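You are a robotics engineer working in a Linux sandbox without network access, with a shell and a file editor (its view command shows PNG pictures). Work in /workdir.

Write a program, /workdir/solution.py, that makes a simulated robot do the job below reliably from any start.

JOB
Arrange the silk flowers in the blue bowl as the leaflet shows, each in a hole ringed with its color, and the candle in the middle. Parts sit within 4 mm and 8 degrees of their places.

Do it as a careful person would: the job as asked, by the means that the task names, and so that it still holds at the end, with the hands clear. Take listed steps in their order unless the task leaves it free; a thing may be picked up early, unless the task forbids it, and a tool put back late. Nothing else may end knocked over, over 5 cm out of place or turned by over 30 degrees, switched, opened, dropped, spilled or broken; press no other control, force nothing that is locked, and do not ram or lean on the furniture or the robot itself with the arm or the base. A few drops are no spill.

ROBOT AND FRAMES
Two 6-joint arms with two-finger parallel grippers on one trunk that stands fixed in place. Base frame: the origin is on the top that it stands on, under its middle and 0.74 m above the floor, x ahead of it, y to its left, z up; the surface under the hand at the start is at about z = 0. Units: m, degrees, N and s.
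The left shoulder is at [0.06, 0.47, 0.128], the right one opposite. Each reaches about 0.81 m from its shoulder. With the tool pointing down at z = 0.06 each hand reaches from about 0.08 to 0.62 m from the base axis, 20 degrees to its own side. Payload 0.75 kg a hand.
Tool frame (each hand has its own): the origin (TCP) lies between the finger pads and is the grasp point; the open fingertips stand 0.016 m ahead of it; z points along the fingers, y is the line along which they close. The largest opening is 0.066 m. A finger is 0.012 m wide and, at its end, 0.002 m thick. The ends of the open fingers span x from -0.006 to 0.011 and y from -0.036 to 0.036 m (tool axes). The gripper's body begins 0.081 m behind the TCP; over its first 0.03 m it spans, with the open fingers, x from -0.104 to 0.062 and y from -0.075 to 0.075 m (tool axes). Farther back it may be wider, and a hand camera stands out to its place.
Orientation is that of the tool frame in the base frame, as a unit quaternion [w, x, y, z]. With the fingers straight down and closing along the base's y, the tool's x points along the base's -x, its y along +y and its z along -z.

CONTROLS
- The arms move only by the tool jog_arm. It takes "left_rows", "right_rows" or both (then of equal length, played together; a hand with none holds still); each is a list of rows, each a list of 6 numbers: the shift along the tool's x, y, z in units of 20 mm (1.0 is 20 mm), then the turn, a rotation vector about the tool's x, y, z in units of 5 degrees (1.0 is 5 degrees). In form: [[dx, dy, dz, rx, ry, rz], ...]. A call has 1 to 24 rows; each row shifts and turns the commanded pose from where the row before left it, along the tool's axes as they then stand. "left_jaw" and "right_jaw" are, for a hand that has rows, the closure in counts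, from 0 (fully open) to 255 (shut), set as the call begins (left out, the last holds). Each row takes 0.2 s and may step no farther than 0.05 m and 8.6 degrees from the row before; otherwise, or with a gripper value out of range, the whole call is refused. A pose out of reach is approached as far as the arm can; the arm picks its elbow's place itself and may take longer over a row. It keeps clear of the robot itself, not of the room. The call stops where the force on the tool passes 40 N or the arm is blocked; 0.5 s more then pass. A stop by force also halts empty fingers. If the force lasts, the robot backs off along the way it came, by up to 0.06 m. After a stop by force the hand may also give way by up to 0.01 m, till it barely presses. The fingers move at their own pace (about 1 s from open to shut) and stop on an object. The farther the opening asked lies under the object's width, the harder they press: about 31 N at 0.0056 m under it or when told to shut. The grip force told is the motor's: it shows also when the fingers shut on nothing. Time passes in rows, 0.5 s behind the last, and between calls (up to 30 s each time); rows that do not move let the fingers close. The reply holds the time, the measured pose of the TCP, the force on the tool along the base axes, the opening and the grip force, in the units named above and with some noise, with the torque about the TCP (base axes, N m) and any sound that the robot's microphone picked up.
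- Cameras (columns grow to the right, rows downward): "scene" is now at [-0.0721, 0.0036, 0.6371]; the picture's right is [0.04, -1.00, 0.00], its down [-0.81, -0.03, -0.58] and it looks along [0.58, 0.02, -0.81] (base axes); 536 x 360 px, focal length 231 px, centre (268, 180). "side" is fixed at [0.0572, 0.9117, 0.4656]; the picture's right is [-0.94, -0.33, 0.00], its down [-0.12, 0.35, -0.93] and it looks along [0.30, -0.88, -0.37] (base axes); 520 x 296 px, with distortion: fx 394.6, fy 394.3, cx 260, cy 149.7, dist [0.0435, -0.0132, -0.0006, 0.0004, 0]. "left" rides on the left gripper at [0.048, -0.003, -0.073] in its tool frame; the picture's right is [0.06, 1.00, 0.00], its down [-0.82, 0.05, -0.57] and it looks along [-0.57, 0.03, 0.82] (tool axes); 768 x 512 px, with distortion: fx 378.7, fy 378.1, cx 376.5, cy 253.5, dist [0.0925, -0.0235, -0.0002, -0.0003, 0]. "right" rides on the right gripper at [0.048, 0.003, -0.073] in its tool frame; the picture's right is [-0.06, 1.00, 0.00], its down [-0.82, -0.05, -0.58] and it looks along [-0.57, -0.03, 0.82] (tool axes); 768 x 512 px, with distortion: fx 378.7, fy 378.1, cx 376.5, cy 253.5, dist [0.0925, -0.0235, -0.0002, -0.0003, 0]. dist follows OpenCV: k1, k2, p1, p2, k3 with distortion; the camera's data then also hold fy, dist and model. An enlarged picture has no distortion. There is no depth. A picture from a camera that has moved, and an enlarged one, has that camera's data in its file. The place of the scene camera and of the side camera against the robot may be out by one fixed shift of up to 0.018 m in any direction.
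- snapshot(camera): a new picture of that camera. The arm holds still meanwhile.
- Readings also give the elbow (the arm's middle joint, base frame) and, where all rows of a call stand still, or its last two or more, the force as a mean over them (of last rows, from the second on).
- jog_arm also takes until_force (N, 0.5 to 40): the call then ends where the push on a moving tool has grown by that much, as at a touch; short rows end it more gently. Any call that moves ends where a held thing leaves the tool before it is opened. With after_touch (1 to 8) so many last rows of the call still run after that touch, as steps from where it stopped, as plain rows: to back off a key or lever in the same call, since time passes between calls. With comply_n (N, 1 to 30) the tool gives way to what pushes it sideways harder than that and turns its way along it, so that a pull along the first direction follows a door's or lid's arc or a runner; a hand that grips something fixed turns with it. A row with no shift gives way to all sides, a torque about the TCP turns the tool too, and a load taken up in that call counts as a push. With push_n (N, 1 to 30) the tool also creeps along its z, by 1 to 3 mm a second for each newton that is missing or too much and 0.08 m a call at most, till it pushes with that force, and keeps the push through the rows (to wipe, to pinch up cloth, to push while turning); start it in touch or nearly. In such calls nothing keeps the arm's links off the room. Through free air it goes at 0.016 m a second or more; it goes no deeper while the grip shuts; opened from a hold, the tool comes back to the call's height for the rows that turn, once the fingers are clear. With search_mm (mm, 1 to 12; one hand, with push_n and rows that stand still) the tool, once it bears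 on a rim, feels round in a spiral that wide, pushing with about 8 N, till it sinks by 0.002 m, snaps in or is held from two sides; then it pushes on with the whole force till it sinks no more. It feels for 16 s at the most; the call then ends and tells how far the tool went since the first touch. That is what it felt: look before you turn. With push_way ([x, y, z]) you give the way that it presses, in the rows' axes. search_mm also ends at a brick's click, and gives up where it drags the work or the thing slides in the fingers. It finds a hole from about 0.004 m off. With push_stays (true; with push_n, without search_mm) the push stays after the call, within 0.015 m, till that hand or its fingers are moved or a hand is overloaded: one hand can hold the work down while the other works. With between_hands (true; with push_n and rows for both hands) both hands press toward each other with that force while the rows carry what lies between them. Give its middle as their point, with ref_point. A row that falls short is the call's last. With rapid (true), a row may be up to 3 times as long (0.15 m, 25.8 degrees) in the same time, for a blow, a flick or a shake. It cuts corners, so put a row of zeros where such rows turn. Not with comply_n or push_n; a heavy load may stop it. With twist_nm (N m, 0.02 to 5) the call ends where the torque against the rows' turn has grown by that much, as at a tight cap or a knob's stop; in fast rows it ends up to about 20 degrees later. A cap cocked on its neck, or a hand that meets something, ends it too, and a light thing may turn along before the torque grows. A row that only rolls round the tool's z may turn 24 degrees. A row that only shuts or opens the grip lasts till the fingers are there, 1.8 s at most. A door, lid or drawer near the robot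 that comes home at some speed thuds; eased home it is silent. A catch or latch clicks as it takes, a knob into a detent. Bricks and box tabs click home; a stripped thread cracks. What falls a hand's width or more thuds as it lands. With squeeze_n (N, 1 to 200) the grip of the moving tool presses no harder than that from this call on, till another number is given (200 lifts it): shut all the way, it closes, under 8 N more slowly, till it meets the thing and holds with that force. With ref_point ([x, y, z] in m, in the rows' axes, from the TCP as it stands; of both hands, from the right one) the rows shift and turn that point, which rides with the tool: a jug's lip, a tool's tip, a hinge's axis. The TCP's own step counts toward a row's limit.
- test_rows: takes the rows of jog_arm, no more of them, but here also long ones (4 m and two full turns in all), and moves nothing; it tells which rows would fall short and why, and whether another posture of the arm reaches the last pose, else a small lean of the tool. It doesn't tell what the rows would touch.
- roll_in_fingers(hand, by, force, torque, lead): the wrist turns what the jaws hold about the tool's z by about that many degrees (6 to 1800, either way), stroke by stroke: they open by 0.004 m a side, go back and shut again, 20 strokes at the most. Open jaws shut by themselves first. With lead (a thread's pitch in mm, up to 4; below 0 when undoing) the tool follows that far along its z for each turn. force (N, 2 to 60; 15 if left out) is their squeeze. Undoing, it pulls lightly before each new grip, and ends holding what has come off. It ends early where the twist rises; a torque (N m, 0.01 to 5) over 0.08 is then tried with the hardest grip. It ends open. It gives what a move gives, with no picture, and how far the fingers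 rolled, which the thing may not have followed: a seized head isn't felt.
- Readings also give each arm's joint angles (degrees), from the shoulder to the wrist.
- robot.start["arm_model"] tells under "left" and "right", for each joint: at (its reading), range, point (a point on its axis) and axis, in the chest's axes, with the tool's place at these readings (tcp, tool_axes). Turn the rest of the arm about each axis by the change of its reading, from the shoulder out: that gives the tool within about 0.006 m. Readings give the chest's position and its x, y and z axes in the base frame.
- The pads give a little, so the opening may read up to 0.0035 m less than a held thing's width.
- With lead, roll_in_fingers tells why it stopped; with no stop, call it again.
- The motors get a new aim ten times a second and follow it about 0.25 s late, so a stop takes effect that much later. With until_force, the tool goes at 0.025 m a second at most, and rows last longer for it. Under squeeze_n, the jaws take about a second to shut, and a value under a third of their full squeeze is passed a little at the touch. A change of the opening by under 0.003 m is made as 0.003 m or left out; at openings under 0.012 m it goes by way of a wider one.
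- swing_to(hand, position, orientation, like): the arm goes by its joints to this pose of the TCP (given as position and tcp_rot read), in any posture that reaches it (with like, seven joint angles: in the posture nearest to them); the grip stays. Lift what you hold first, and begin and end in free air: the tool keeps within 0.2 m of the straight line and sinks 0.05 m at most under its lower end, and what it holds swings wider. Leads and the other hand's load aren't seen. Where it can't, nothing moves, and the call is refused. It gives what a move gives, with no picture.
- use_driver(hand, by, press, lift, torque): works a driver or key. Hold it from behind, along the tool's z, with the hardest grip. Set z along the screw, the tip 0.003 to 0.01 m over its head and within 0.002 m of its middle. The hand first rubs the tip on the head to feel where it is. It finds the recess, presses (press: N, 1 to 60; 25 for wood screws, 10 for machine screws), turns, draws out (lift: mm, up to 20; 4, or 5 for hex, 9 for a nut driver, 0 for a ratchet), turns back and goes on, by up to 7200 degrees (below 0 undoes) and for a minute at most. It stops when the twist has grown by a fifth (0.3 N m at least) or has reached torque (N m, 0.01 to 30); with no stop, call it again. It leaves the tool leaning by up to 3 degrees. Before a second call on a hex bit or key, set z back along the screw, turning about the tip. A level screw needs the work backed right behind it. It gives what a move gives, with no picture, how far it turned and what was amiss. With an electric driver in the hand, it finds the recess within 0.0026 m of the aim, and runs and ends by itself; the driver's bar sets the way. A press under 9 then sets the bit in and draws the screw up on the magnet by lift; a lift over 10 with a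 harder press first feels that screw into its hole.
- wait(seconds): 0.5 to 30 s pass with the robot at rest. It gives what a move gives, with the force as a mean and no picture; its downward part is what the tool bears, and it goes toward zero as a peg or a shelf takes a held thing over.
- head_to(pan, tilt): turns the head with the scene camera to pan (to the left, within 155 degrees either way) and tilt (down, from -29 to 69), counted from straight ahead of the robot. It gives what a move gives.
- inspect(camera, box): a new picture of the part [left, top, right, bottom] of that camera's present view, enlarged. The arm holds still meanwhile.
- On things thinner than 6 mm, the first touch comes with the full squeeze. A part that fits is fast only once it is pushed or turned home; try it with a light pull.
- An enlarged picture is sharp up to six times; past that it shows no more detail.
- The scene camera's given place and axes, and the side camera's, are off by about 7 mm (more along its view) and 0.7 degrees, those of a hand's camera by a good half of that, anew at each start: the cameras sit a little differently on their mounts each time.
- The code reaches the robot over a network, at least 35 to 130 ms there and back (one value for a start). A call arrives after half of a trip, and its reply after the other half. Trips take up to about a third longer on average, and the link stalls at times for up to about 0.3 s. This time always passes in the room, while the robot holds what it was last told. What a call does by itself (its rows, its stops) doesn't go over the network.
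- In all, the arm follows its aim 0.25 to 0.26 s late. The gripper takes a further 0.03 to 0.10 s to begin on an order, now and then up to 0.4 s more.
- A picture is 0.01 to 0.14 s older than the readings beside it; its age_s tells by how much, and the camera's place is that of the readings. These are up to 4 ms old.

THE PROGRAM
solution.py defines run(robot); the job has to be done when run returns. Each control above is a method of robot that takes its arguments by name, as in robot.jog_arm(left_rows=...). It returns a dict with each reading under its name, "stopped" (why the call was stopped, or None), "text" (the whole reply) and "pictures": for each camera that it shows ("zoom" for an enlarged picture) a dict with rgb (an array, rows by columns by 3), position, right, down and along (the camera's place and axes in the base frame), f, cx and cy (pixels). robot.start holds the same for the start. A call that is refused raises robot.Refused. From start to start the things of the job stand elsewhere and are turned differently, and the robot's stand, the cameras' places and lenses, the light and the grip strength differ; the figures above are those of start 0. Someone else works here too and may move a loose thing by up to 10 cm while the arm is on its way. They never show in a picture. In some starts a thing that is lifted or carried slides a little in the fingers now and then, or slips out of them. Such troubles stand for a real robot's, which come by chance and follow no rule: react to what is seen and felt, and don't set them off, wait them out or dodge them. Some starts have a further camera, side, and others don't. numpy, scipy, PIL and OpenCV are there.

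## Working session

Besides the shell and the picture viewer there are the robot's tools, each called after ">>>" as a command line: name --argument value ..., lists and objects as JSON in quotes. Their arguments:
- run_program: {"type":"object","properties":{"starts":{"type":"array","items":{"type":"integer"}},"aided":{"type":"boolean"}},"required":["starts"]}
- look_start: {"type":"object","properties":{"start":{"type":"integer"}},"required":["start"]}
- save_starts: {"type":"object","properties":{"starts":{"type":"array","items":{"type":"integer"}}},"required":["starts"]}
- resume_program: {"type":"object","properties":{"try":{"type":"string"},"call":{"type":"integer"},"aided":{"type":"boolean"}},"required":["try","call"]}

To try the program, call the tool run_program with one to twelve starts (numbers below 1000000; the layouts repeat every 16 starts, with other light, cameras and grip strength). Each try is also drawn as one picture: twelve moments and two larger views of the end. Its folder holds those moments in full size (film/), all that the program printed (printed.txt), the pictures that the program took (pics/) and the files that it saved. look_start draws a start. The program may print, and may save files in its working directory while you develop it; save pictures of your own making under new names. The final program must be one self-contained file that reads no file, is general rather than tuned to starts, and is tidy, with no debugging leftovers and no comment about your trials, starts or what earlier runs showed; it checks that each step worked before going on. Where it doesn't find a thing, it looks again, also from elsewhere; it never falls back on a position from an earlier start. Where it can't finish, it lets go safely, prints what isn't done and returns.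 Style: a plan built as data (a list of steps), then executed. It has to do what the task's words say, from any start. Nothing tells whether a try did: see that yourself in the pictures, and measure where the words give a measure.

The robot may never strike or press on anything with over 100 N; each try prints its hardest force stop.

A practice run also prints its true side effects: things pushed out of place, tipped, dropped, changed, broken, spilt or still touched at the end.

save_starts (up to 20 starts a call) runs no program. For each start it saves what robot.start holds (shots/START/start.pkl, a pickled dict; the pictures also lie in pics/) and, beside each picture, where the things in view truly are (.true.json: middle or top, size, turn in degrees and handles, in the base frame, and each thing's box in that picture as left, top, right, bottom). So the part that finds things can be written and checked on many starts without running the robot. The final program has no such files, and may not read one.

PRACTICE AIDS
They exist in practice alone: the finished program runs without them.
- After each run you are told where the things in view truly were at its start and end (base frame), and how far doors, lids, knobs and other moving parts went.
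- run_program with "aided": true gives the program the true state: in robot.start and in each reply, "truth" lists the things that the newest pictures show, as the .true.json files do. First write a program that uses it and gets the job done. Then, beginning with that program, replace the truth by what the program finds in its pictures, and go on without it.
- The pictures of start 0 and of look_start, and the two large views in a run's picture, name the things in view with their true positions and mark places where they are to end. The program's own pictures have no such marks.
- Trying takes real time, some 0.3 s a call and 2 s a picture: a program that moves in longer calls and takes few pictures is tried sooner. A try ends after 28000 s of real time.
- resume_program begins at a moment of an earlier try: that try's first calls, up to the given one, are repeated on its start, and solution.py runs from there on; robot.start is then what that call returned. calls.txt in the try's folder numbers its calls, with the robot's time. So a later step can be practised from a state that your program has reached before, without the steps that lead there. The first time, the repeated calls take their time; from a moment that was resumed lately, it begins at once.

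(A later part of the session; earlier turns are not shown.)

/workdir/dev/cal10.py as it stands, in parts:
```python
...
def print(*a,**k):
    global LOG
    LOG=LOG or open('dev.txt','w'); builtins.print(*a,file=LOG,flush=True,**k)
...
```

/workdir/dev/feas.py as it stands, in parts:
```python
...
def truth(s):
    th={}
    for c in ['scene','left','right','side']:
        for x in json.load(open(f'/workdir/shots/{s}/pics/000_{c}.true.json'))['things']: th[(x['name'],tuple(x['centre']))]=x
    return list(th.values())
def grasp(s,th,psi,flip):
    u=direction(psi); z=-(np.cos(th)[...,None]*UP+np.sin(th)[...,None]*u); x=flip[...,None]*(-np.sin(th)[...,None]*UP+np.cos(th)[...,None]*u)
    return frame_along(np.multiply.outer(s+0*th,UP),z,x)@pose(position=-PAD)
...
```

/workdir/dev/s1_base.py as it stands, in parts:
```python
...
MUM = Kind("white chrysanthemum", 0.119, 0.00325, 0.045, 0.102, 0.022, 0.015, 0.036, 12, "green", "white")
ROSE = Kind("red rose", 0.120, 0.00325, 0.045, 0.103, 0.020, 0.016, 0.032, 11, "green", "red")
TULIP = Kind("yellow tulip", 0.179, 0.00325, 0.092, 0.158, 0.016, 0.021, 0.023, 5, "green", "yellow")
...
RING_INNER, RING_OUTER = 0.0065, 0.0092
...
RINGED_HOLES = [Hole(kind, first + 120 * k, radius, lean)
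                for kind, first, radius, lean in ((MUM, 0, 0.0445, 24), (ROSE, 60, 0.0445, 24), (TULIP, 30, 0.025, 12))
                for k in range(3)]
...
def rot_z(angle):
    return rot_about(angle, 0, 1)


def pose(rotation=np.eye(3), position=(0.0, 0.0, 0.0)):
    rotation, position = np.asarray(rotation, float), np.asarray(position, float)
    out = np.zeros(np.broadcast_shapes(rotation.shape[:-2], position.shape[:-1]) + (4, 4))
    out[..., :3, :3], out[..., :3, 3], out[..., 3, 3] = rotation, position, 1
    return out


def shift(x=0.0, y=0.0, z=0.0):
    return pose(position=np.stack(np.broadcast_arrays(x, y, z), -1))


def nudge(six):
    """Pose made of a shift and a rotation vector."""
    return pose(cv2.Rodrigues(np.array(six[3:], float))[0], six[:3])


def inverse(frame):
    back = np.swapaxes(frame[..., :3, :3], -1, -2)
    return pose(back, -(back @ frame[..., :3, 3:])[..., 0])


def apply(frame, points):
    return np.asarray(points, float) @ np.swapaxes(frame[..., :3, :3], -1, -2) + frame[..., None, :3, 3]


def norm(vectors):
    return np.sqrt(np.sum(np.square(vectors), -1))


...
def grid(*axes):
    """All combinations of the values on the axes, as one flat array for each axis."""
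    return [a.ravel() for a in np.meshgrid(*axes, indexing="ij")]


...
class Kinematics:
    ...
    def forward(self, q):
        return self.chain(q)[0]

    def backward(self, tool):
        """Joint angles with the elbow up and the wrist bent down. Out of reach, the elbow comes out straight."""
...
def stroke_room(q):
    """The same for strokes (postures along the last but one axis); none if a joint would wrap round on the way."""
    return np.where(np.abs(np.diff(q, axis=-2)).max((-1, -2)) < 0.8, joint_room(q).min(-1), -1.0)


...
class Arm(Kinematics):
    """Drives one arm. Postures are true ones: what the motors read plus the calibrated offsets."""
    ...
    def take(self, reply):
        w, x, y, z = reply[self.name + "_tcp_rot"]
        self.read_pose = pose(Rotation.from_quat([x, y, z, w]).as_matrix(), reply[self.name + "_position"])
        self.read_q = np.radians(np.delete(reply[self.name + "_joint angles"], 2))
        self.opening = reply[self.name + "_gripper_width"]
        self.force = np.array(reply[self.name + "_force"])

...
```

View /workdir/start0/pics/000_scene.png

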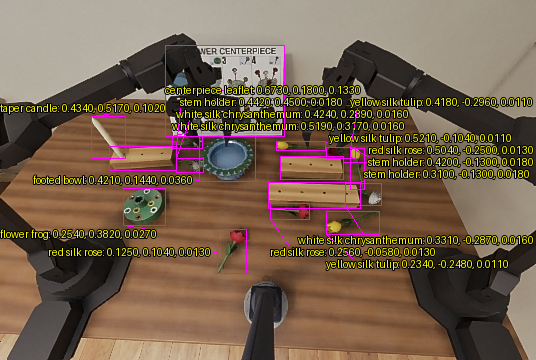

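```bash
cd /workdir/dev; cat > /tmp/v.py <<'E'
import pickle,cv2,numpy as np
L=pickle.load(open('../runs/005_start10/log.pkl','rb'))
print(len(L)); p=L[1]['pic']; print({k:v for k,v in p.items() if k!='rgb'})
st=pickle.load(open('../shots/10/start.pkl','rb')); print({k:v for k,v in st['pictures']['scene'].items() if k!='rgb'})
L6=pickle.load(open('../runs/006_start10/log.pkl','rb')); print([(l['cam'],l.get('tag')) for l in L6 if 'cam' in l])
a=[L[3]['pic']['rgb'],L[6]['pic']['rgb']]
cv2.imwrite('/tmp/a.png',np.hstack(a)[...,::-1])
E
python3 /tmp/v.py
```

```text
42
{'position': array([-0.0789, -0.0027,  0.6302]), 'right': array([-0.0327, -0.9995,  0.    ]), 'down': array([-0.8572,  0.0281, -0.5141]), 'along': array([ 0.5139, -0.0168, -0.8577]), 'f': 1533.1, 'cx': 542.4, 'cy': -11.4, 'age_s': 0.019}
{'position': array([-0.0789, -0.0027,  0.6302]), 'right': array([-0.0327, -0.9995,  0.    ]), 'down': array([-0.8572,  0.0281, -0.5141]), 'along': array([ 0.5139, -0.0168, -0.8577]), 'f': 240.3, 'cx': 268.0, 'cy': 180.0, 'age_s': 0.022}
[('left', 'mum'), ('left', 'mum'), ('left', 'bowl'), ('left', 'bowl'), ('left', 'bowl'), ('left', 'candle'), ('left', 'white12'), ('left', 'white18'), ('left', 'white24'), ('left', 'white30'), ('left', 'red12'), ('left', 'red18'), ('left', 'red24'), ('left', 'red30'), ('left', 'yellow2'), ('left', 'yellow6'), ('left', 'yellow10'), ('left', 'yellow14'), ('left', 'cup'), ('left', 'cup'), ('right', 'tulip'), ('right', 'rose'), ('right', 'tulip'), ('right', 'rose'), ('right', 'gside'), ('right', 'gside tip'), ('left', 'own gside'), ('right', 'gfront'), ('right', 'gfront tip'), ('left', 'own gfront'), ('right', 'gfront shut'), ('right', 'gfront shut tip'), ('left', 'own gfront shut'), ('right', 'gback shut'), ('right', 'gback shut tip'), ('left', 'own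 gback shut')]
```

View /tmp/a.png

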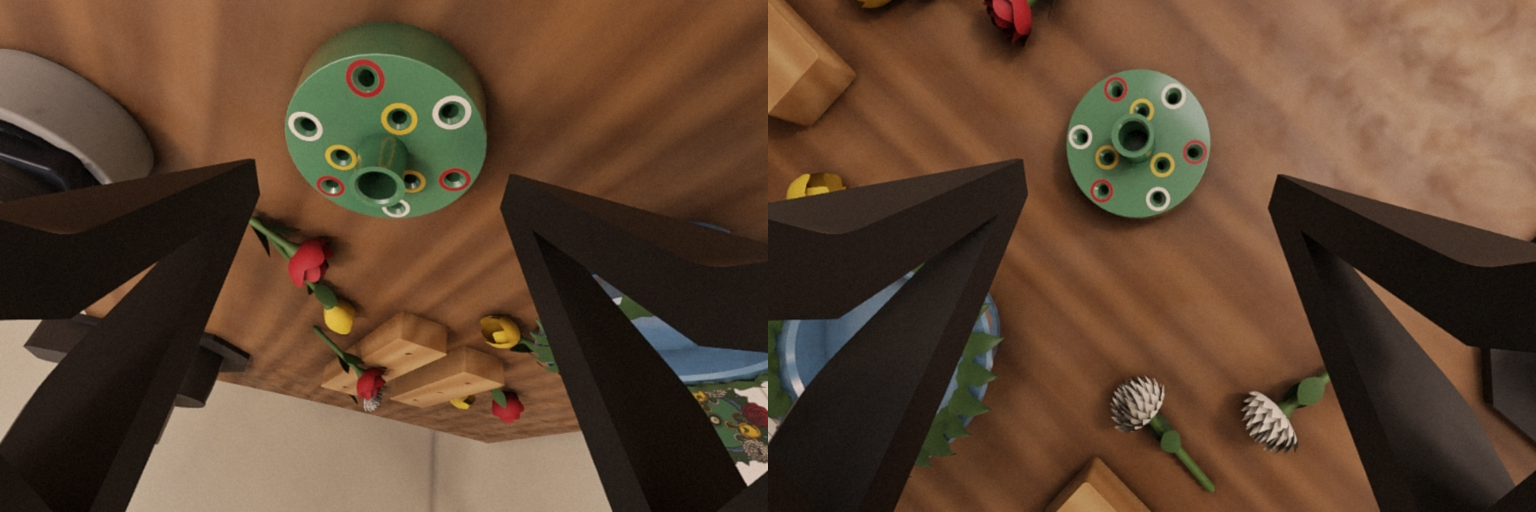

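```bash
cd /workdir/dev; cat > /tmp/v.py <<'E'
import pickle,cv2,numpy as np
L6=pickle.load(open('../runs/006_start10/log.pkl','rb')); a=[l['pic']['rgb'] for l in L6 if l.get('tag')=='bowl']+[l['pic']['rgb'] for l in L6 if l.get('tag')=='candle']
cv2.imwrite('/tmp/a.png',np.vstack([np.hstack(a[:2]),np.hstack(a[2:4])])[...,::-1])
E
python3 /tmp/v.py
```

```text
(no output)
```

View /tmp/a.png

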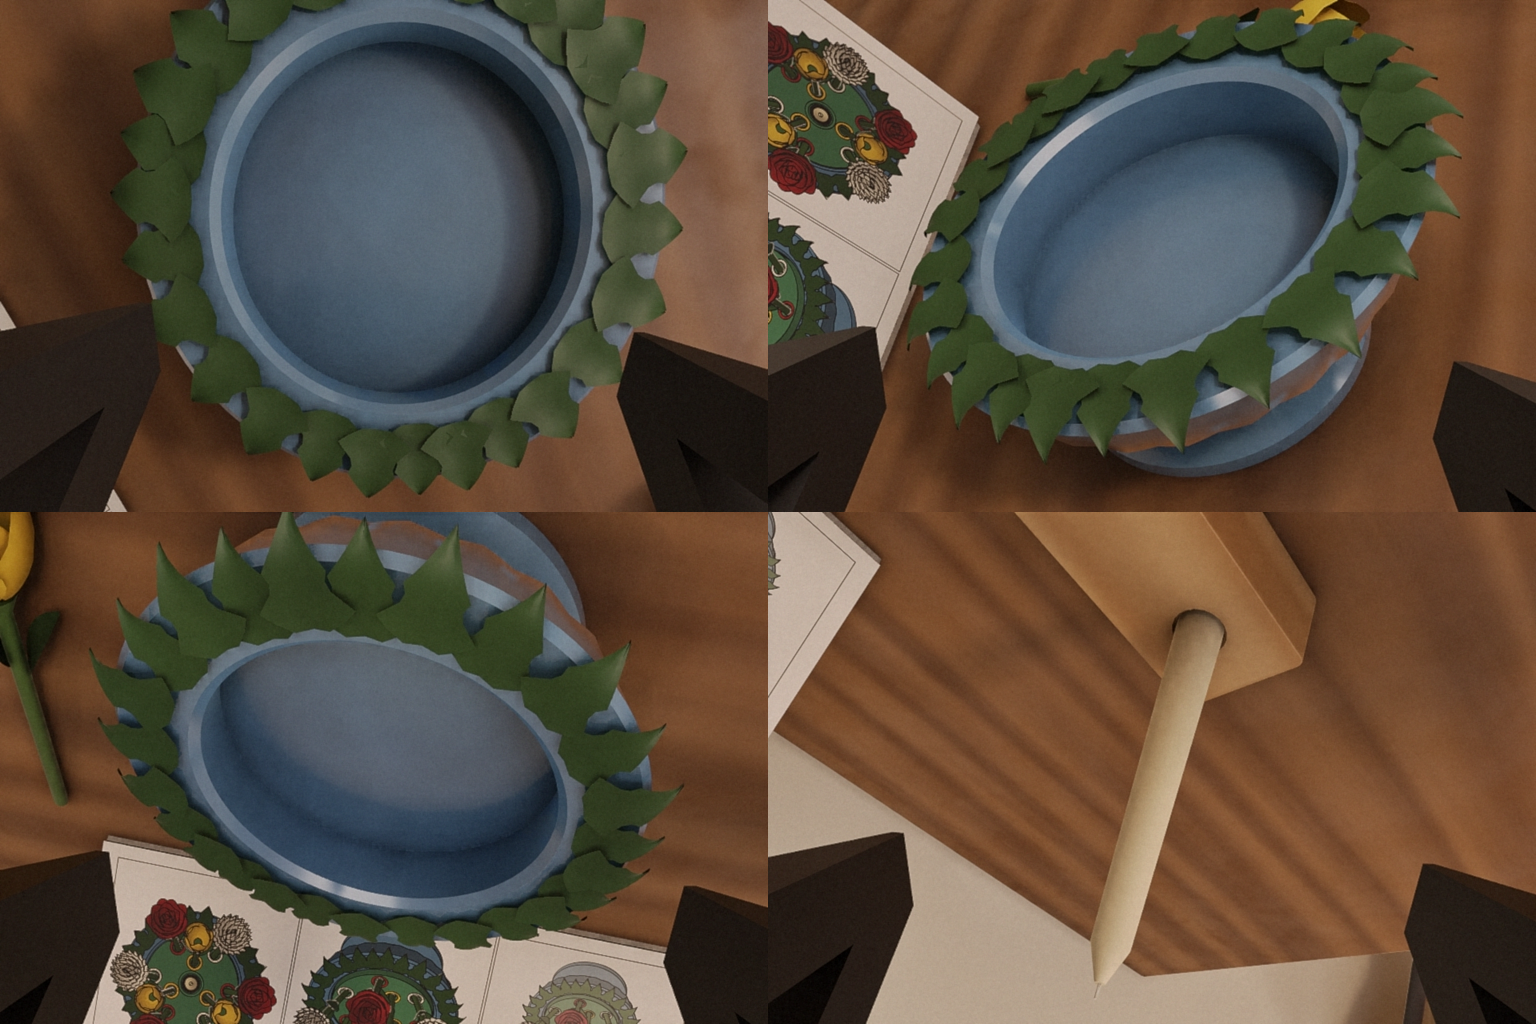

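```bash
cd /workdir/dev; cat > s2_sight.py <<'E'


# ---------------------------------------------------------------- cameras and their calibration

def given_frame(picture):
    return pose(np.array([picture["right"], picture["down"], picture["along"]]).T, picture["position"])


class Camera:
    def __init__(self, robot, name, arm=None):
        self.robot, self.name, self.arm = robot, name, arm
        self.error = np.zeros(6)    # true mount against the given one
        self.mount = inverse(arm.read_pose) @ given_frame(robot.start["pictures"][name]) if arm else None

    def locate(self, given, offset=None, error=None):
        """True frames of the camera for the frames that the robot gave."""
        if self.arm:
            q = self.arm.backward(given @ inverse(self.mount))
            given = self.arm.forward(q + (self.arm.offset if offset is None else offset)) @ self.mount
        return given @ nudge(self.error if error is None else error)

    def snapshot(self):
        return View(self, self.robot.snapshot(camera=self.name)["pictures"][self.name])

    def enlarge(self, whole, points):
        """Enlarged picture of that part of the whole view in which the points lie."""
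        pixels = whole.project(points)[0]
        size = np.array(whole.rgb.shape[1::-1], float)
        half = size / 2 * np.clip((np.ptp(pixels, axis=0) / size).max(), 1 / 6, 1)
        middle = np.clip((pixels.max(0) + pixels.min(0)) / 2, half, size - half)
        box = np.r_[middle - half, middle + half].round(1).tolist()
        return View(self, self.robot.inspect(camera=self.name, box=box)["pictures"]["zoom"])


class View:
    """A picture and the place that it was taken from."""

    def __init__(self, camera, picture):
        self.camera, self.rgb, self.given = camera, picture["rgb"], given_frame(picture)
        self.focal = np.array([picture["f"], picture.get("fy", picture["f"])])
        self.centre = np.array([picture["cx"], picture["cy"]]) - 0.5
        self.bend = picture.get("dist", (0.0, 0.0))[:2]
        self.frame = camera.locate(self.given)

    @property
    def eye(self):
        return self.frame[:3, 3]

    def project(self, points):
        """Pixels and depths of the points."""
        local = (points - self.eye) @ self.frame[:3, :3]
        flat = np.clip(local[..., :2] / np.maximum(local[..., 2:], 1e-4), -1.5, 1.5)
        square = flat[..., :1] ** 2 + flat[..., 1:] ** 2
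        return flat * (1 + square * (self.bend[0] + square * self.bend[1])) * self.focal + self.centre, local[..., 2]

    def sample(self, image, points):
        """Values of the image at the points; zero outside it."""
        pixels = self.project(points)[0].astype(np.float32)
        values = cv2.remap(image, pixels.reshape(-1, pixels.shape[-2], 2), None, cv2.INTER_LINEAR)
        return values.reshape(pixels.shape[:-1] + image.shape[2:])


def plane(frame, half, step):
    """Square raster in the frame's x-y plane, rows along y."""
    line = np.arange(-round(half / step), round(half / step) + 1) * step
    x, y = np.meshgrid(line, line)
    return apply(frame, np.stack([x, y, 0 * x], -1))


RING_PLACES = np.array([hole.frame()[:3, 3] for hole in RINGED_HOLES])
RING_REDNESS = np.array([{MUM: -1, ROSE: 1, TULIP: 0}[hole.kind] for hole in RINGED_HOLES])


def ring_maps(view, frame, half, step):
    """How much each place on the frame's plane looks like the middle of a ring, and how red that ring is."""
    rgb = view.sample(view.rgb.astype(np.float32), plane(frame, half + 0.011, step)) + 15
    redness = np.log(rgb[..., 0] / rgb[..., 1])
    radius = norm(plane(pose(), 0.011, step))
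    ring = (np.clip((radius - RING_INNER) / step + 0.5, 0, 1) * np.clip((RING_OUTER - radius) / step + 0.5, 0, 1)).astype(np.float32)
    mask = ((radius > 0.004) & (radius < 0.0108)).astype(np.float32)
    match = np.nan_to_num(cv2.matchTemplate(redness, ring, cv2.TM_CCOEFF_NORMED, mask=mask), posinf=0, neginf=0)
    return np.where(np.abs(match) > 1, 0, match), cv2.matchTemplate(redness, ring / ring.sum(), cv2.TM_CCORR)


def match_rings(view, frog, reach, turn):
    """Score and places of the ring pattern that fits best within that reach and turn (degrees) of the frog."""
    step, spare = 0.001, 50
    match, redness = ring_maps(view, frog, reach + spare * step, step)
    match = cv2.dilate(match, np.ones((3, 3)))
    maps = {sign: match + 0.2 * sign * np.clip(redness, 0, 0.8) * (match > 0.4) for sign in (-1, 0, 1)}
    size, best = len(match) - 2 * spare, (-np.inf, None)
    for angle, scale in zip(*grid(np.radians(np.arange(-turn, turn + 1, 2)), (0.94, 0.97, 1.0, 1.03, 1.06))):
        places = RING_PLACES @ rot_z(angle).T * scale
        cells = np.round(places[:, :2] / step).astype(int) + spare
        total = sum(maps[sign][y:y + size, x:x + size] for (x, y), sign in zip(cells, RING_REDNESS))
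        row, column = np.unravel_index(total.argmax(), total.shape)
        if total[row, column] > best[0]:
            best = total[row, column], apply(frog, places + (np.array([column, row, size // 2]) - size // 2) * step)
    return best


@dataclass
class Sighting:
    """The rings that a view shows: their numbers and the rays to them in the camera's frame."""
    view: View
    rings: np.ndarray
    rays: np.ndarray

    def misses(self, camera_frame, frog):
        local = apply(inverse(camera_frame) @ frog, RING_PLACES[self.rings])
        return (local - self.rays * local[:, 2:])[:, :2].ravel()


def sight_rings(view, frog, reach, turn):
    step, rings, rays = 0.00025, [], []
    for number, place in enumerate(match_rings(view, frog, reach, turn)[1]):
        frame = pose(frog[:3, :3], place)
        match = ring_maps(view, frame, 0.003, step)[0]
        row, column = np.unravel_index(match.argmax(), match.shape)
        if match.max() > 0.6 and 0 < min(row, column) and max(row, column) < len(match) - 1:
            peak = [at + (a - c) / (2 * (a - 2 * b + c) - 1e-9) for at, (a, b, c) in
                    ((column, match[row, column - 1:column + 2]), (row, match[row - 1:row + 2, column]))]
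            local = apply(inverse(view.frame) @ frame, [np.r_[np.array(peak) - len(match) // 2, 0] * step])[0]
            rings.append(number)
            rays.append(local / local[2])
    return Sighting(view, np.array(rings, int), np.reshape(rays, (-1, 3)))


RING_NOISE = 0.0003
FLAT_SPREAD = np.array([0.05, 0.05, 0.0005, 0.002, 0.002, 0.5])    # how well a frog that stands on something is known


def fit_frog(sightings, frog, spread=FLAT_SPREAD):
    """Frame of the frog that fits the sightings, and the number of rings that agree with it."""
    def misses(x):
        return np.concatenate([s.misses(s.view.frame, frog @ nudge(x * spread)) for s in sightings]) / RING_NOISE

    x = least_squares(lambda x: np.r_[misses(x), x], np.zeros(6), loss="soft_l1").x
    return frog @ nudge(x * spread), int(np.sum(norm(misses(x).reshape(-1, 2)) < 4))


def calibrate(cameras, places):
    """Fits joint offsets, camera mounts and frog frames to all sightings; places holds [frog, sightings] pairs."""
    hand_spread, head_spread = np.r_[np.full(6, 0.035), np.full(3, 0.003), np.full(3, 0.007)], np.full(12, 0.012)
    spread = np.concatenate([hand_spread if c.arm else head_spread for c in cameras] + [FLAT_SPREAD] * len(places))
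    seen = [[(n, s) for n, (_, sightings) in enumerate(places) for s in sightings if s.view.camera is c] for c in cameras]

    def split(x):
        x = x * spread
        moves = x[12 * len(cameras):].reshape(-1, 6)
        return x[:12 * len(cameras)].reshape(-1, 2, 6), [frog @ nudge(move) for (frog, _), move in zip(places, moves)]

    def misses(x):
        errors, frogs = split(x)
        out = []
        for camera, error, pairs in zip(cameras, errors, seen):
            frames = camera.locate(np.reshape([s.view.given for _, s in pairs], (-1, 4, 4)), *error)
            out += [s.misses(frame, frogs[n]) for frame, (n, s) in zip(frames, pairs)]
        return np.concatenate(out) / RING_NOISE

    x = least_squares(lambda x: np.r_[misses(x), x], np.zeros(len(spread))).x
    x = least_squares(lambda x: np.r_[misses(x), x], x, loss="soft_l1", f_scale=1.5).x
    errors, frogs = split(x)
    for camera, (offset, error), pairs in zip(cameras, errors, seen):
        camera.error = error
        if camera.arm:
            camera.arm.offset = offset
        for _, sighting in pairs:
            sighting.view.frame = camera.locate(sighting.view.given)
    for place, frog in zip(places, frogs):
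        place[0] = frog
    return float(np.sqrt(np.mean(misses(x) ** 2))) * RING_NOISE
E
cat > /tmp/t.py <<'E'
import os; os.chdir('/workdir/dev')
exec(open('feas.py').read().split("if __name__")[0])
A=[Kinematics('left'),Kinematics('right')]
for s in range(16):
    T=truth(s); b=[t for t in T if 'bowl' in t['name']][0]['centre']; f=[t for t in T if 'frog' in t['name']][0]['centre']
    line=f'{s} bowl {b[:2]} frog {f[:2]} '
    for a in A:
      for th0 in (0,15,30):
        th,psi,fl=grid(np.radians([th0]),np.radians(np.arange(0,360,15)),[1,-1.]); G=grasp(0.048,th,psi,fl)
        r=[(stroke_room(a.backward(shift(p[0],p[1],z+np.array([0,0.03,0.06]))[None]@G[:,None]))>2).sum() for p,z in ((f,0),(b,0.047))]
        line+=f' {r[0]:2d}/{r[1]:2d}'
      line+=' |'
    print(line)
E
python3 /tmp/t.py
```

```text
0 bowl [0.421, 0.144] frog [0.254, 0.382]  44/44 45/45 44/33 |  0/ 0  0/ 0  0/ 0 |
1 bowl [0.237, 0.162] frog [0.449, 0.133]  44/46 44/44 32/44 |  0/ 0  0/ 0  0/ 5 |
2 bowl [0.348, 0.023] frog [0.269, 0.21]  44/44 44/29 45/27 |  0/ 0  0/17  0/21 |
3 bowl [0.244, 0.087] frog [0.238, 0.28]  44/44 44/44 44/43 |  0/ 0  0/12  0/18 |
4 bowl [0.295, 0.124] frog [0.285, 0.331]  44/44 44/44 44/44 |  0/ 0  0/ 0  0/ 9 |
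5 bowl [0.378, 0.119] frog [0.149, 0.276]  44/44 45/45 44/35 |  0/ 0  0/ 0  0/ 0 |
6 bowl [0.238, 0.05] frog [0.24, 0.27]  44/44 44/44 44/38 |  0/44  0/22  0/23 |
7 bowl [0.282, 0.113] frog [0.096, 0.261]  44/44 44/45 44/43 |  0/ 0  0/ 0  0/10 |
8 bowl [0.227, 0.144] frog [0.257, 0.34]  44/44 44/45 44/44 |  0/ 0  0/ 0  0/ 9 |
9 bowl [0.375, 0.053] frog [0.197, 0.195]  44/44 44/31 44/26 |  0/ 0  0/ 0  0/13 |
10 bowl [0.423, 0.072] frog [0.19, 0.105]  44/44 45/27 45/25 |  0/ 0 17/ 0 21/ 6 |
11 bowl [0.402, 0.07] frog [0.158, 0.235]  44/44 44/30 44/27 |  0/ 0  0/ 0  0/ 9 |
12 bowl [0.244, -0.073] frog [0.168, 0.201]  44/ 0 44/16 45/20 |  0/44  0/44  0/39 |
13 bowl [0.362, 0.079] frog [0.241, 0.252]  44/44 45/44 44/30 |  0/ 0  0/ 0  0/12 |
14 bowl [0.367, 0.103] frog [0.08, 0.205]  44/44 45/44 44/35 |  0/ 0  0/ 0  3/ 6 |
15 bowl [0.238, 0.202] frog [0.058, 0.249]  46/44 44/45 44/44 |  0/ 0  0/ 0  0/ 0 |
```

```bash
cd /workdir/dev; cat > /tmp/t.py <<'E'
import os,pickle; os.chdir('/workdir/dev')
exec(open('s1_base.py').read()+open('s2_sight.py').read())
np.set_printoptions(precision=3,suppress=True,linewidth=170)
class R: pass
for s in range(16):
    r=R(); r.start=pickle.load(open(f'../shots/{s}/start.pkl','rb')); a=Arm(r,'left'); c=Camera(r,'left',a); p=r.start['pictures']['left']; sc=r.start['pictures']['scene']
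    print(s,c.mount[:3,3],c.mount[:3,2],c.mount[:3,0],p['rgb'].shape[:2],round(p['f']),p.get('dist',[0])[:1],'|',sc['position'],sc['f'],sc['rgb'].shape[:2],'dist' in sc,r.start['head pan, tilt'])
E
python3 /tmp/t.py
```

```text
0 [ 0.047 -0.003 -0.075] [-0.572  0.035  0.819] [ 0.06   0.998 -0.001] (512, 768) 379 [0.092] | [-0.072  0.004  0.637] 230.6 (360, 536) False [2.3, 54.4]
1 [ 0.048 -0.004 -0.075] [-0.575  0.036  0.817] [ 0.061  0.998 -0.001] (512, 768) 379 [0.092] | [-0.09   0.002  0.621] 227.2 (360, 536) False [1.2, 66.3]
2 [ 0.047 -0.004 -0.075] [-0.574  0.035  0.818] [0.062 0.998 0.001] (512, 768) 379 [0.092] | [-0.071 -0.001  0.639] 226.7 (360, 536) False [-0.5, 53.3]
3 [ 0.048 -0.002 -0.076] [-0.575  0.034  0.818] [ 0.058  0.998 -0.001] (512, 768) 379 [0.092] | [-0.09   0.015  0.622] 203.3 (360, 536) False [12.4, 65.2]
4 [ 0.047 -0.002 -0.075] [-0.573  0.032  0.819] [0.058 0.998 0.002] (512, 768) 379 [0.092] | [-0.076  0.003  0.633] 237.6 (360, 536) False [1.8, 57.0]
5 [ 0.049 -0.003 -0.075] [-0.574  0.033  0.818] [0.059 0.998 0.001] (512, 768) 379 [0.092] | [-0.08  -0.004  0.629] 204.7 (360, 536) False [-2.5, 59.9]
6 [ 0.048 -0.004 -0.076] [-0.574  0.036  0.818] [ 0.061  0.998 -0.001] (512, 768) 379 [0.092] | [-0.081  0.001  0.628] 277.0 (360, 536) False [0.7, 60.4]
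7 [ 0.047 -0.003 -0.075] [-0.575  0.035  0.817] [ 0.059  0.998 -0.001] (512, 768) 379 [0.092] | [-0.075  0.001  0.634] 202.5 (360, 536) False [0.4, 56.4]
8 [ 0.048 -0.002 -0.075] [-0.575  0.035  0.818] [ 0.06   0.998 -0.   ] (512, 768) 379 [0.092] | [-0.077  0.002  0.632] 256.2 (360, 536) False [1.5, 58.1]
9 [ 0.048 -0.002 -0.075] [-0.575  0.035  0.817] [ 0.06   0.998 -0.001] (512, 768) 379 [0.092] | [-0.077 -0.002  0.632] 254.7 (360, 536) False [-1.4, 57.6]
10 [ 0.047 -0.002 -0.075] [-0.574  0.033  0.818] [0.061 0.998 0.002] (512, 768) 379 [0.092] | [-0.079 -0.003  0.63 ] 240.3 (360, 536) False [-1.9, 59.1]
11 [ 0.048 -0.002 -0.075] [-0.574  0.034  0.818] [ 0.059  0.998 -0.   ] (512, 768) 379 [0.092] | [-0.085  0.014  0.626] 226.6 (360, 536) False [10.5, 62.3]
12 [ 0.048 -0.002 -0.075] [-0.574  0.036  0.818] [ 0.062  0.998 -0.001] (512, 768) 379 [0.092] | [-0.078 -0.016  0.632] 222.1 (360, 536) False [-10.9, 57.5]
13 [ 0.048 -0.002 -0.075] [-0.575  0.035  0.818] [ 0.06   0.998 -0.001] (512, 768) 379 [0.092] | [-0.081  0.008  0.629] 217.7 (360, 536) False [6.0, 60.2]
14 [ 0.047 -0.003 -0.075] [-0.572  0.034  0.82 ] [0.059 0.998 0.   ] (512, 768) 379 [0.092] | [-0.083  0.01   0.627] 254.9 (360, 536) False [7.7, 61.4]
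15 [ 0.048 -0.002 -0.076] [-0.575  0.035  0.818] [ 0.061  0.998 -0.   ] (512, 768) 379 [0.092] | [-0.095  0.015  0.619] 217.0 (360, 536) False [12.8, 67.8]
```

```bash
cd /workdir/dev; cat > /tmp/t.py <<'E'
import os,pickle; os.chdir('/workdir/dev')
exec(open('s1_base.py').read()+open('s2_sight.py').read())
np.set_printoptions(precision=4,suppress=True,linewidth=170)
class R: pass
L=pickle.load(open('../runs/005_start10/log.pkl','rb'))
for l in L[2:12]:
    r=R(); r.start=l['state']; a=Arm(r,l['cam']); m=inverse(a.read_pose)@given_frame(l['pic']); print(m[:3,3],m[:3,2],m[:3,0],np.degrees(a.backward(a.read_pose)-a.read_q).round(2))
for s in range(3):
    r=R(); r.start=pickle.load(open(f'../shots/{s}/start.pkl','rb')); a=Arm(r,'left'); print(np.degrees(a.backward(a.read_pose)-a.read_q).round(2), (inverse(a.forward(a.read_q))@a.read_pose)[:3,3])
E
python3 /tmp/t.py
```

```text
[ 0.0473 -0.0031 -0.0746] [-0.574   0.0328  0.8182] [0.0618 0.9981 0.0032] [ 0.04 -0.05 -0.04 -0.02  0.13 -0.02]
[ 0.0473 -0.0024 -0.075 ] [-0.5757  0.0323  0.817 ] [0.0582 0.9983 0.0016] [ 0.06 -0.09  0.14 -0.11 -0.12  0.16]
[ 0.0481 -0.0028 -0.0751] [-0.5729  0.0359  0.8189] [ 0.0614  0.9981 -0.0009] [ 0.04 -0.07  0.09 -0.14 -0.15  0.14]
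[ 0.048  -0.0034 -0.0746] [-0.5755  0.032   0.8171] [0.0567 0.9984 0.0009] [-0.07 -0.08  0.11  0.11 -0.   -0.08]
[ 0.0482 -0.0031 -0.0751] [-0.5736  0.0357  0.8183] [ 0.0609  0.9982 -0.0009] [ 0.02 -0.18  0.17 -0.05 -0.11  0.13]
[ 0.0481 -0.0027 -0.0751] [-0.575   0.0333  0.8174] [0.0591 0.9983 0.0006] [ 0.01 -0.15  0.1  -0.07 -0.05  0.03]
[ 0.0479 -0.0042 -0.0745] [-0.573   0.0358  0.8188] [ 0.0595  0.9982 -0.0018] [ 0.04 -0.03  0.03 -0.    0.05  0.16]
[ 0.0487 -0.0026 -0.0749] [-0.5756  0.0342  0.817 ] [0.0601 0.9982 0.0005] [-0.07 -0.05  0.2   0.08 -0.11 -0.01]
[ 0.0481 -0.0032 -0.0749] [-0.5732  0.0346  0.8187] [0.0606 0.9982 0.0002] [-0.04 -0.08  0.08 -0.1  -0.02  0.09]
[ 0.0473 -0.0032 -0.0745] [-0.5759  0.0316  0.8169] [0.0579 0.9983 0.0023] [ 0.04 -0.04  0.06  0.01  0.1   0.06]
[ 0.02 -0.13  0.21 -0.05 -0.17  0.08] [0.0001 0.0002 0.0002]
[ 0.04 -0.05  0.1   0.01 -0.04  0.02] [ 0.0004 -0.0001  0.0002]
[ 0.07 -0.11  0.11 -0.01 -0.02  0.01] [ 0.0006  0.0001 -0.0003]
```

```bash
cd /workdir/dev; cat > /tmp/t.py <<'E'
import os,pickle,time; os.chdir('/workdir/dev')
exec(open('s1_base.py').read()+open('s2_sight.py').read())
np.set_printoptions(precision=2,suppress=True,linewidth=170)
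class R: pass
for s in (10,26,9):
  L=pickle.load(open(f'../runs/005_start{s}/log.pkl','rb')); fr=[t for t in L[0]['truth'] if 'frog' in t['name']][0]
  r=R(); r.start=pickle.load(open(f'../shots/{s%16}/start.pkl','rb'))
  arms={n:Arm(r,n) for n in ('left','right')}; cams={n:Camera(r,n,arms.get(n)) for n in ('left','right','scene')}
  frog=pose(rot_z(np.radians(fr['yaw'])),[*fr['centre'][:2],0.03]); t=time.time()
  S=[(sight_rings(View(cams[l['cam']],l['pic']),frog,0.04,10),l) for l in L[1:]]; print(s,[len(x.rings) for x,_ in S],time.time()-t)
  S=[(x,l) for x,l in S if len(x.rings)>=6]
  G={id(x):x.view.given for x,_ in S}
  for mode in ('given','tool','joints','mean'):
    for x,l in S:
        if l['cam']=='scene': continue
        a=arms[l['cam']]; a.take(l['state']); M=cams[l['cam']].mount
        if mode=='given': x.view.given=G[id(x)]
        if mode=='tool': x.view.given=a.read_pose@M
        if mode=='joints': x.view.given=a.forward(a.read_q)@M
        if mode=='mean': x.view.given=a.forward((a.read_q+a.backward(a.read_pose))/2)@M
    pl=[[frog,[x for x,_ in S]]]; t=time.time(); e=calibrate(list(cams.values()),pl)
    print(mode,round(e*1000,3),(pl[0][0][:3,3]-frog[:3,3])*1000,np.degrees(arms['left'].offset),round(time.time()-t,1))
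E
python3 /tmp/t.py
```

```text
10 [9, 8, 7, 9, 7, 8, 8, 7, 8, 8, 8, 8, 8, 0, 8, 8, 6, 8, 9, 9, 5, 8, 7, 8, 9, 4, 4, 7, 8, 9, 3, 9, 8, 8, 7, 8, 9, 7, 5, 7, 9] 2.783534049987793
given 1.212 [-1.37 -0.96 -0.1 ] [-0.66  0.04 -0.49  1.56  1.64 -1.34] 0.5
tool 3.02 [-3.67 -1.99 -1.32] [-0.3  -0.12 -0.49  1.51  1.67 -1.17] 0.4
joints 1.491 [-1.05 -1.74 -0.51] [-0.65 -0.38 -0.35  1.46  1.58 -1.6 ] 0.4
mean 2.155 [-2.33 -1.86 -0.87] [-0.48 -0.26 -0.42  1.49  1.62 -1.4 ] 0.5
26 [8, 8, 9, 7, 8, 7, 7, 7, 8, 8, 8, 7, 5, 0, 8, 8, 5, 8, 9, 8, 4, 8, 7, 8, 9, 5, 3, 7, 8, 8, 4, 9, 8, 8, 7, 8, 9, 8, 5, 7, 8] 2.668471097946167
given 1.08 [ 0.86 -1.23 -0.11] [-1.02  0.06 -0.54  1.58  1.64 -1.92] 0.4
tool 4.416 [-5.63 -2.05 -2.32] [-0.1   0.05 -0.51  1.6   1.72 -0.82] 0.4
joints 3.751 [-4.81 -1.87 -1.15] [-0.2   0.11 -0.66  1.55  1.86 -1.41] 0.4
mean 4.013 [-5.13 -1.96 -1.84] [-0.16  0.08 -0.57  1.57  1.77 -1.14] 0.4
9 [8, 7, 7, 9, 6, 8, 8, 8, 7, 8, 4, 8, 7, 7, 8, 8, 7, 7, 8, 8, 9, 7, 8, 8, 8, 7, 6, 8, 9, 7, 9, 6, 7, 8, 7, 8, 8, 7, 7, 7, 7] 2.4132704734802246
given 0.923 [-1.07 -0.44 -0.03] [ 2.32  0.8  -0.55 -3.32 -1.   -0.21] 0.4
tool 0.826 [-0.28 -0.22 -1.45] [ 2.03  0.49 -0.36 -3.32 -1.03 -0.68] 0.5
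joints 1.74 [ 2.17  0.6  -2.06] [ 1.56  0.49 -0.3  -3.34 -1.1  -0.83] 0.6
mean 1.117 [ 1.17  0.27 -1.79] [ 1.75  0.49 -0.33 -3.32 -1.07 -0.82] 0.5
```

```bash
cd /workdir/dev; cat > /tmp/t.py <<'E'
import os,pickle,time; os.chdir('/workdir/dev')
exec(open('s1_base.py').read()+open('s2_sight.py').read())
np.set_printoptions(precision=2,suppress=True,linewidth=190)
class R: pass
for s in (10,26,9):
  L=pickle.load(open(f'../runs/005_start{s}/log.pkl','rb')); fr=[t for t in L[0]['truth'] if 'frog' in t['name']][0]
  r=R(); r.start=pickle.load(open(f'../shots/{s%16}/start.pkl','rb'))
  arms={n:Arm(r,n) for n in ('left','right')}; cams={n:Camera(r,n,arms.get(n)) for n in ('left','right','scene')}
  frog=pose(rot_z(np.radians(fr['yaw'])),[*fr['centre'][:2],0.03]); t=time.time()
  S=[(sight_rings(View(cams[l['cam']],l['pic']),frog,0.04,10),l) for l in L[1:]]
  S=[(x,l) for x,l in S if len(x.rings)>=6]
  G={id(x):x.view.given for x,_ in S}
  pl=[[frog,[x for x,_ in S]]]; calibrate(list(cams.values()),pl)
  rms=lambda x:np.sqrt(np.mean(x.misses(x.view.frame,pl[0][0])**2))*1000
  print(np.array([rms(x) for x,_ in S])); 
  print(np.array([np.abs((lambda m:m-m.mean(0))(x.misses(x.view.frame,pl[0][0]).reshape(-1,2))).max()*1000 for x,_ in S]))
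  S=[(x,l) for x,l in S if rms(x)<1.3]
  for mode in ('given','tool','joints','mean'):
    for x,l in S:
        if l['cam']=='scene': continue
        a=arms[l['cam']]; a.take(l['state']); M=cams[l['cam']].mount
        if mode=='given': x.view.given=G[id(x)]
        if mode=='tool': x.view.given=a.read_pose@M
        if mode=='joints': x.view.given=a.forward(a.read_q)@M
        if mode=='mean': x.view.given=a.forward((a.read_q+a.backward(a.read_pose))/2)@M
    pl=[[frog,[x for x,_ in S]]]; t=time.time(); e=calibrate(list(cams.values()),pl)
    print(mode,round(e*1000,3),np.median([rms(x) for x,_ in S]).round(2),(pl[0][0][:3,3]-frog[:3,3])*1000,np.degrees(arms['left'].offset),round(time.time()-t,1))
E
python3 /tmp/t.py
```

```text
[0.05 0.15 0.28 0.13 0.47 0.12 0.17 0.1  0.15 0.23 0.21 0.18 0.31 0.34 0.15 0.14 0.13 0.17 0.14 0.32 0.13 0.25 0.22 0.1  0.31 0.21 0.11 0.19 0.21 0.25 0.2  0.22 0.2  0.24 0.11]
[0.1  0.17 0.14 0.23 0.18 0.2  0.2  0.19 0.23 0.16 0.15 0.12 0.39 0.23 0.11 0.24 0.2  0.22 0.29 0.13 0.25 0.28 0.18 0.17 0.2  0.15 0.18 0.09 0.17 0.23 0.11 0.22 0.11 0.13 0.3 ]
given 1.212 0.19 [-1.37 -0.96 -0.1 ] [-0.66  0.04 -0.49  1.56  1.64 -1.34] 0.4
tool 3.02 0.2 [-3.67 -1.99 -1.32] [-0.3  -0.12 -0.49  1.51  1.67 -1.17] 0.4
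joints 1.491 0.28 [-1.05 -1.74 -0.51] [-0.65 -0.38 -0.35  1.46  1.58 -1.6 ] 0.4
mean 2.155 0.18 [-2.33 -1.86 -0.87] [-0.48 -0.26 -0.42  1.49  1.62 -1.4 ] 0.4
[0.05 0.25 0.29 0.51 0.17 0.15 0.21 0.12 0.18 0.13 0.19 0.13 0.42 0.21 0.21 0.1  0.18 0.12 0.32 0.28 0.1  0.15 0.09 0.16 0.15 0.11 0.14 0.13 0.14 0.14 0.14 0.17 0.14]
[0.12 0.2  0.25 0.26 0.15 0.23 0.24 0.25 0.18 0.24 0.21 0.12 0.29 0.21 0.29 0.26 0.33 0.13 0.38 0.32 0.15 0.28 0.14 0.13 0.15 0.06 0.1  0.22 0.12 0.26 0.2  0.19 0.1 ]
given 1.08 0.15 [ 0.86 -1.23 -0.11] [-1.02  0.06 -0.54  1.58  1.64 -1.92] 0.4
tool 4.416 0.31 [-5.63 -2.05 -2.32] [-0.1   0.05 -0.51  1.6   1.72 -0.82] 0.4
joints 3.751 0.32 [-4.81 -1.87 -1.15] [-0.2   0.11 -0.66  1.55  1.86 -1.41] 0.4
mean 4.013 0.31 [-5.13 -1.96 -1.84] [-0.16  0.08 -0.57  1.57  1.77 -1.14] 0.4
[0.04 0.14 0.26 0.19 0.35 0.28 0.2  0.22 0.3  0.13 0.48 0.2  0.1  0.28 0.09 0.25 0.2  0.24 0.19 0.49 0.17 0.3  0.09 0.09 0.13 0.13 0.18 0.2  0.14 0.11 0.15 0.26 0.36 0.17 0.11 0.18 0.14
 0.2  0.15 0.14]
[0.09 0.23 0.44 0.35 0.4  0.19 0.19 0.16 0.24 0.28 0.21 0.41 0.21 0.18 0.19 0.2  0.44 0.27 0.14 0.28 0.18 0.22 0.2  0.15 0.19 0.15 0.32 0.33 0.15 0.17 0.07 0.22 0.18 0.28 0.19 0.35 0.17
 0.2  0.24 0.18]
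given 0.923 0.18 [-1.07 -0.44 -0.03] [ 2.32  0.8  -0.55 -3.32 -1.   -0.21] 0.4
tool 0.826 0.25 [-0.28 -0.22 -1.45] [ 2.03  0.49 -0.36 -3.32 -1.03 -0.68] 0.5
joints 1.74 0.39 [ 2.17  0.6  -2.06] [ 1.56  0.49 -0.3  -3.34 -1.1  -0.83] 0.6
mean 1.117 0.22 [ 1.17  0.27 -1.79] [ 1.75  0.49 -0.33 -3.32 -1.07 -0.82] 0.6
```

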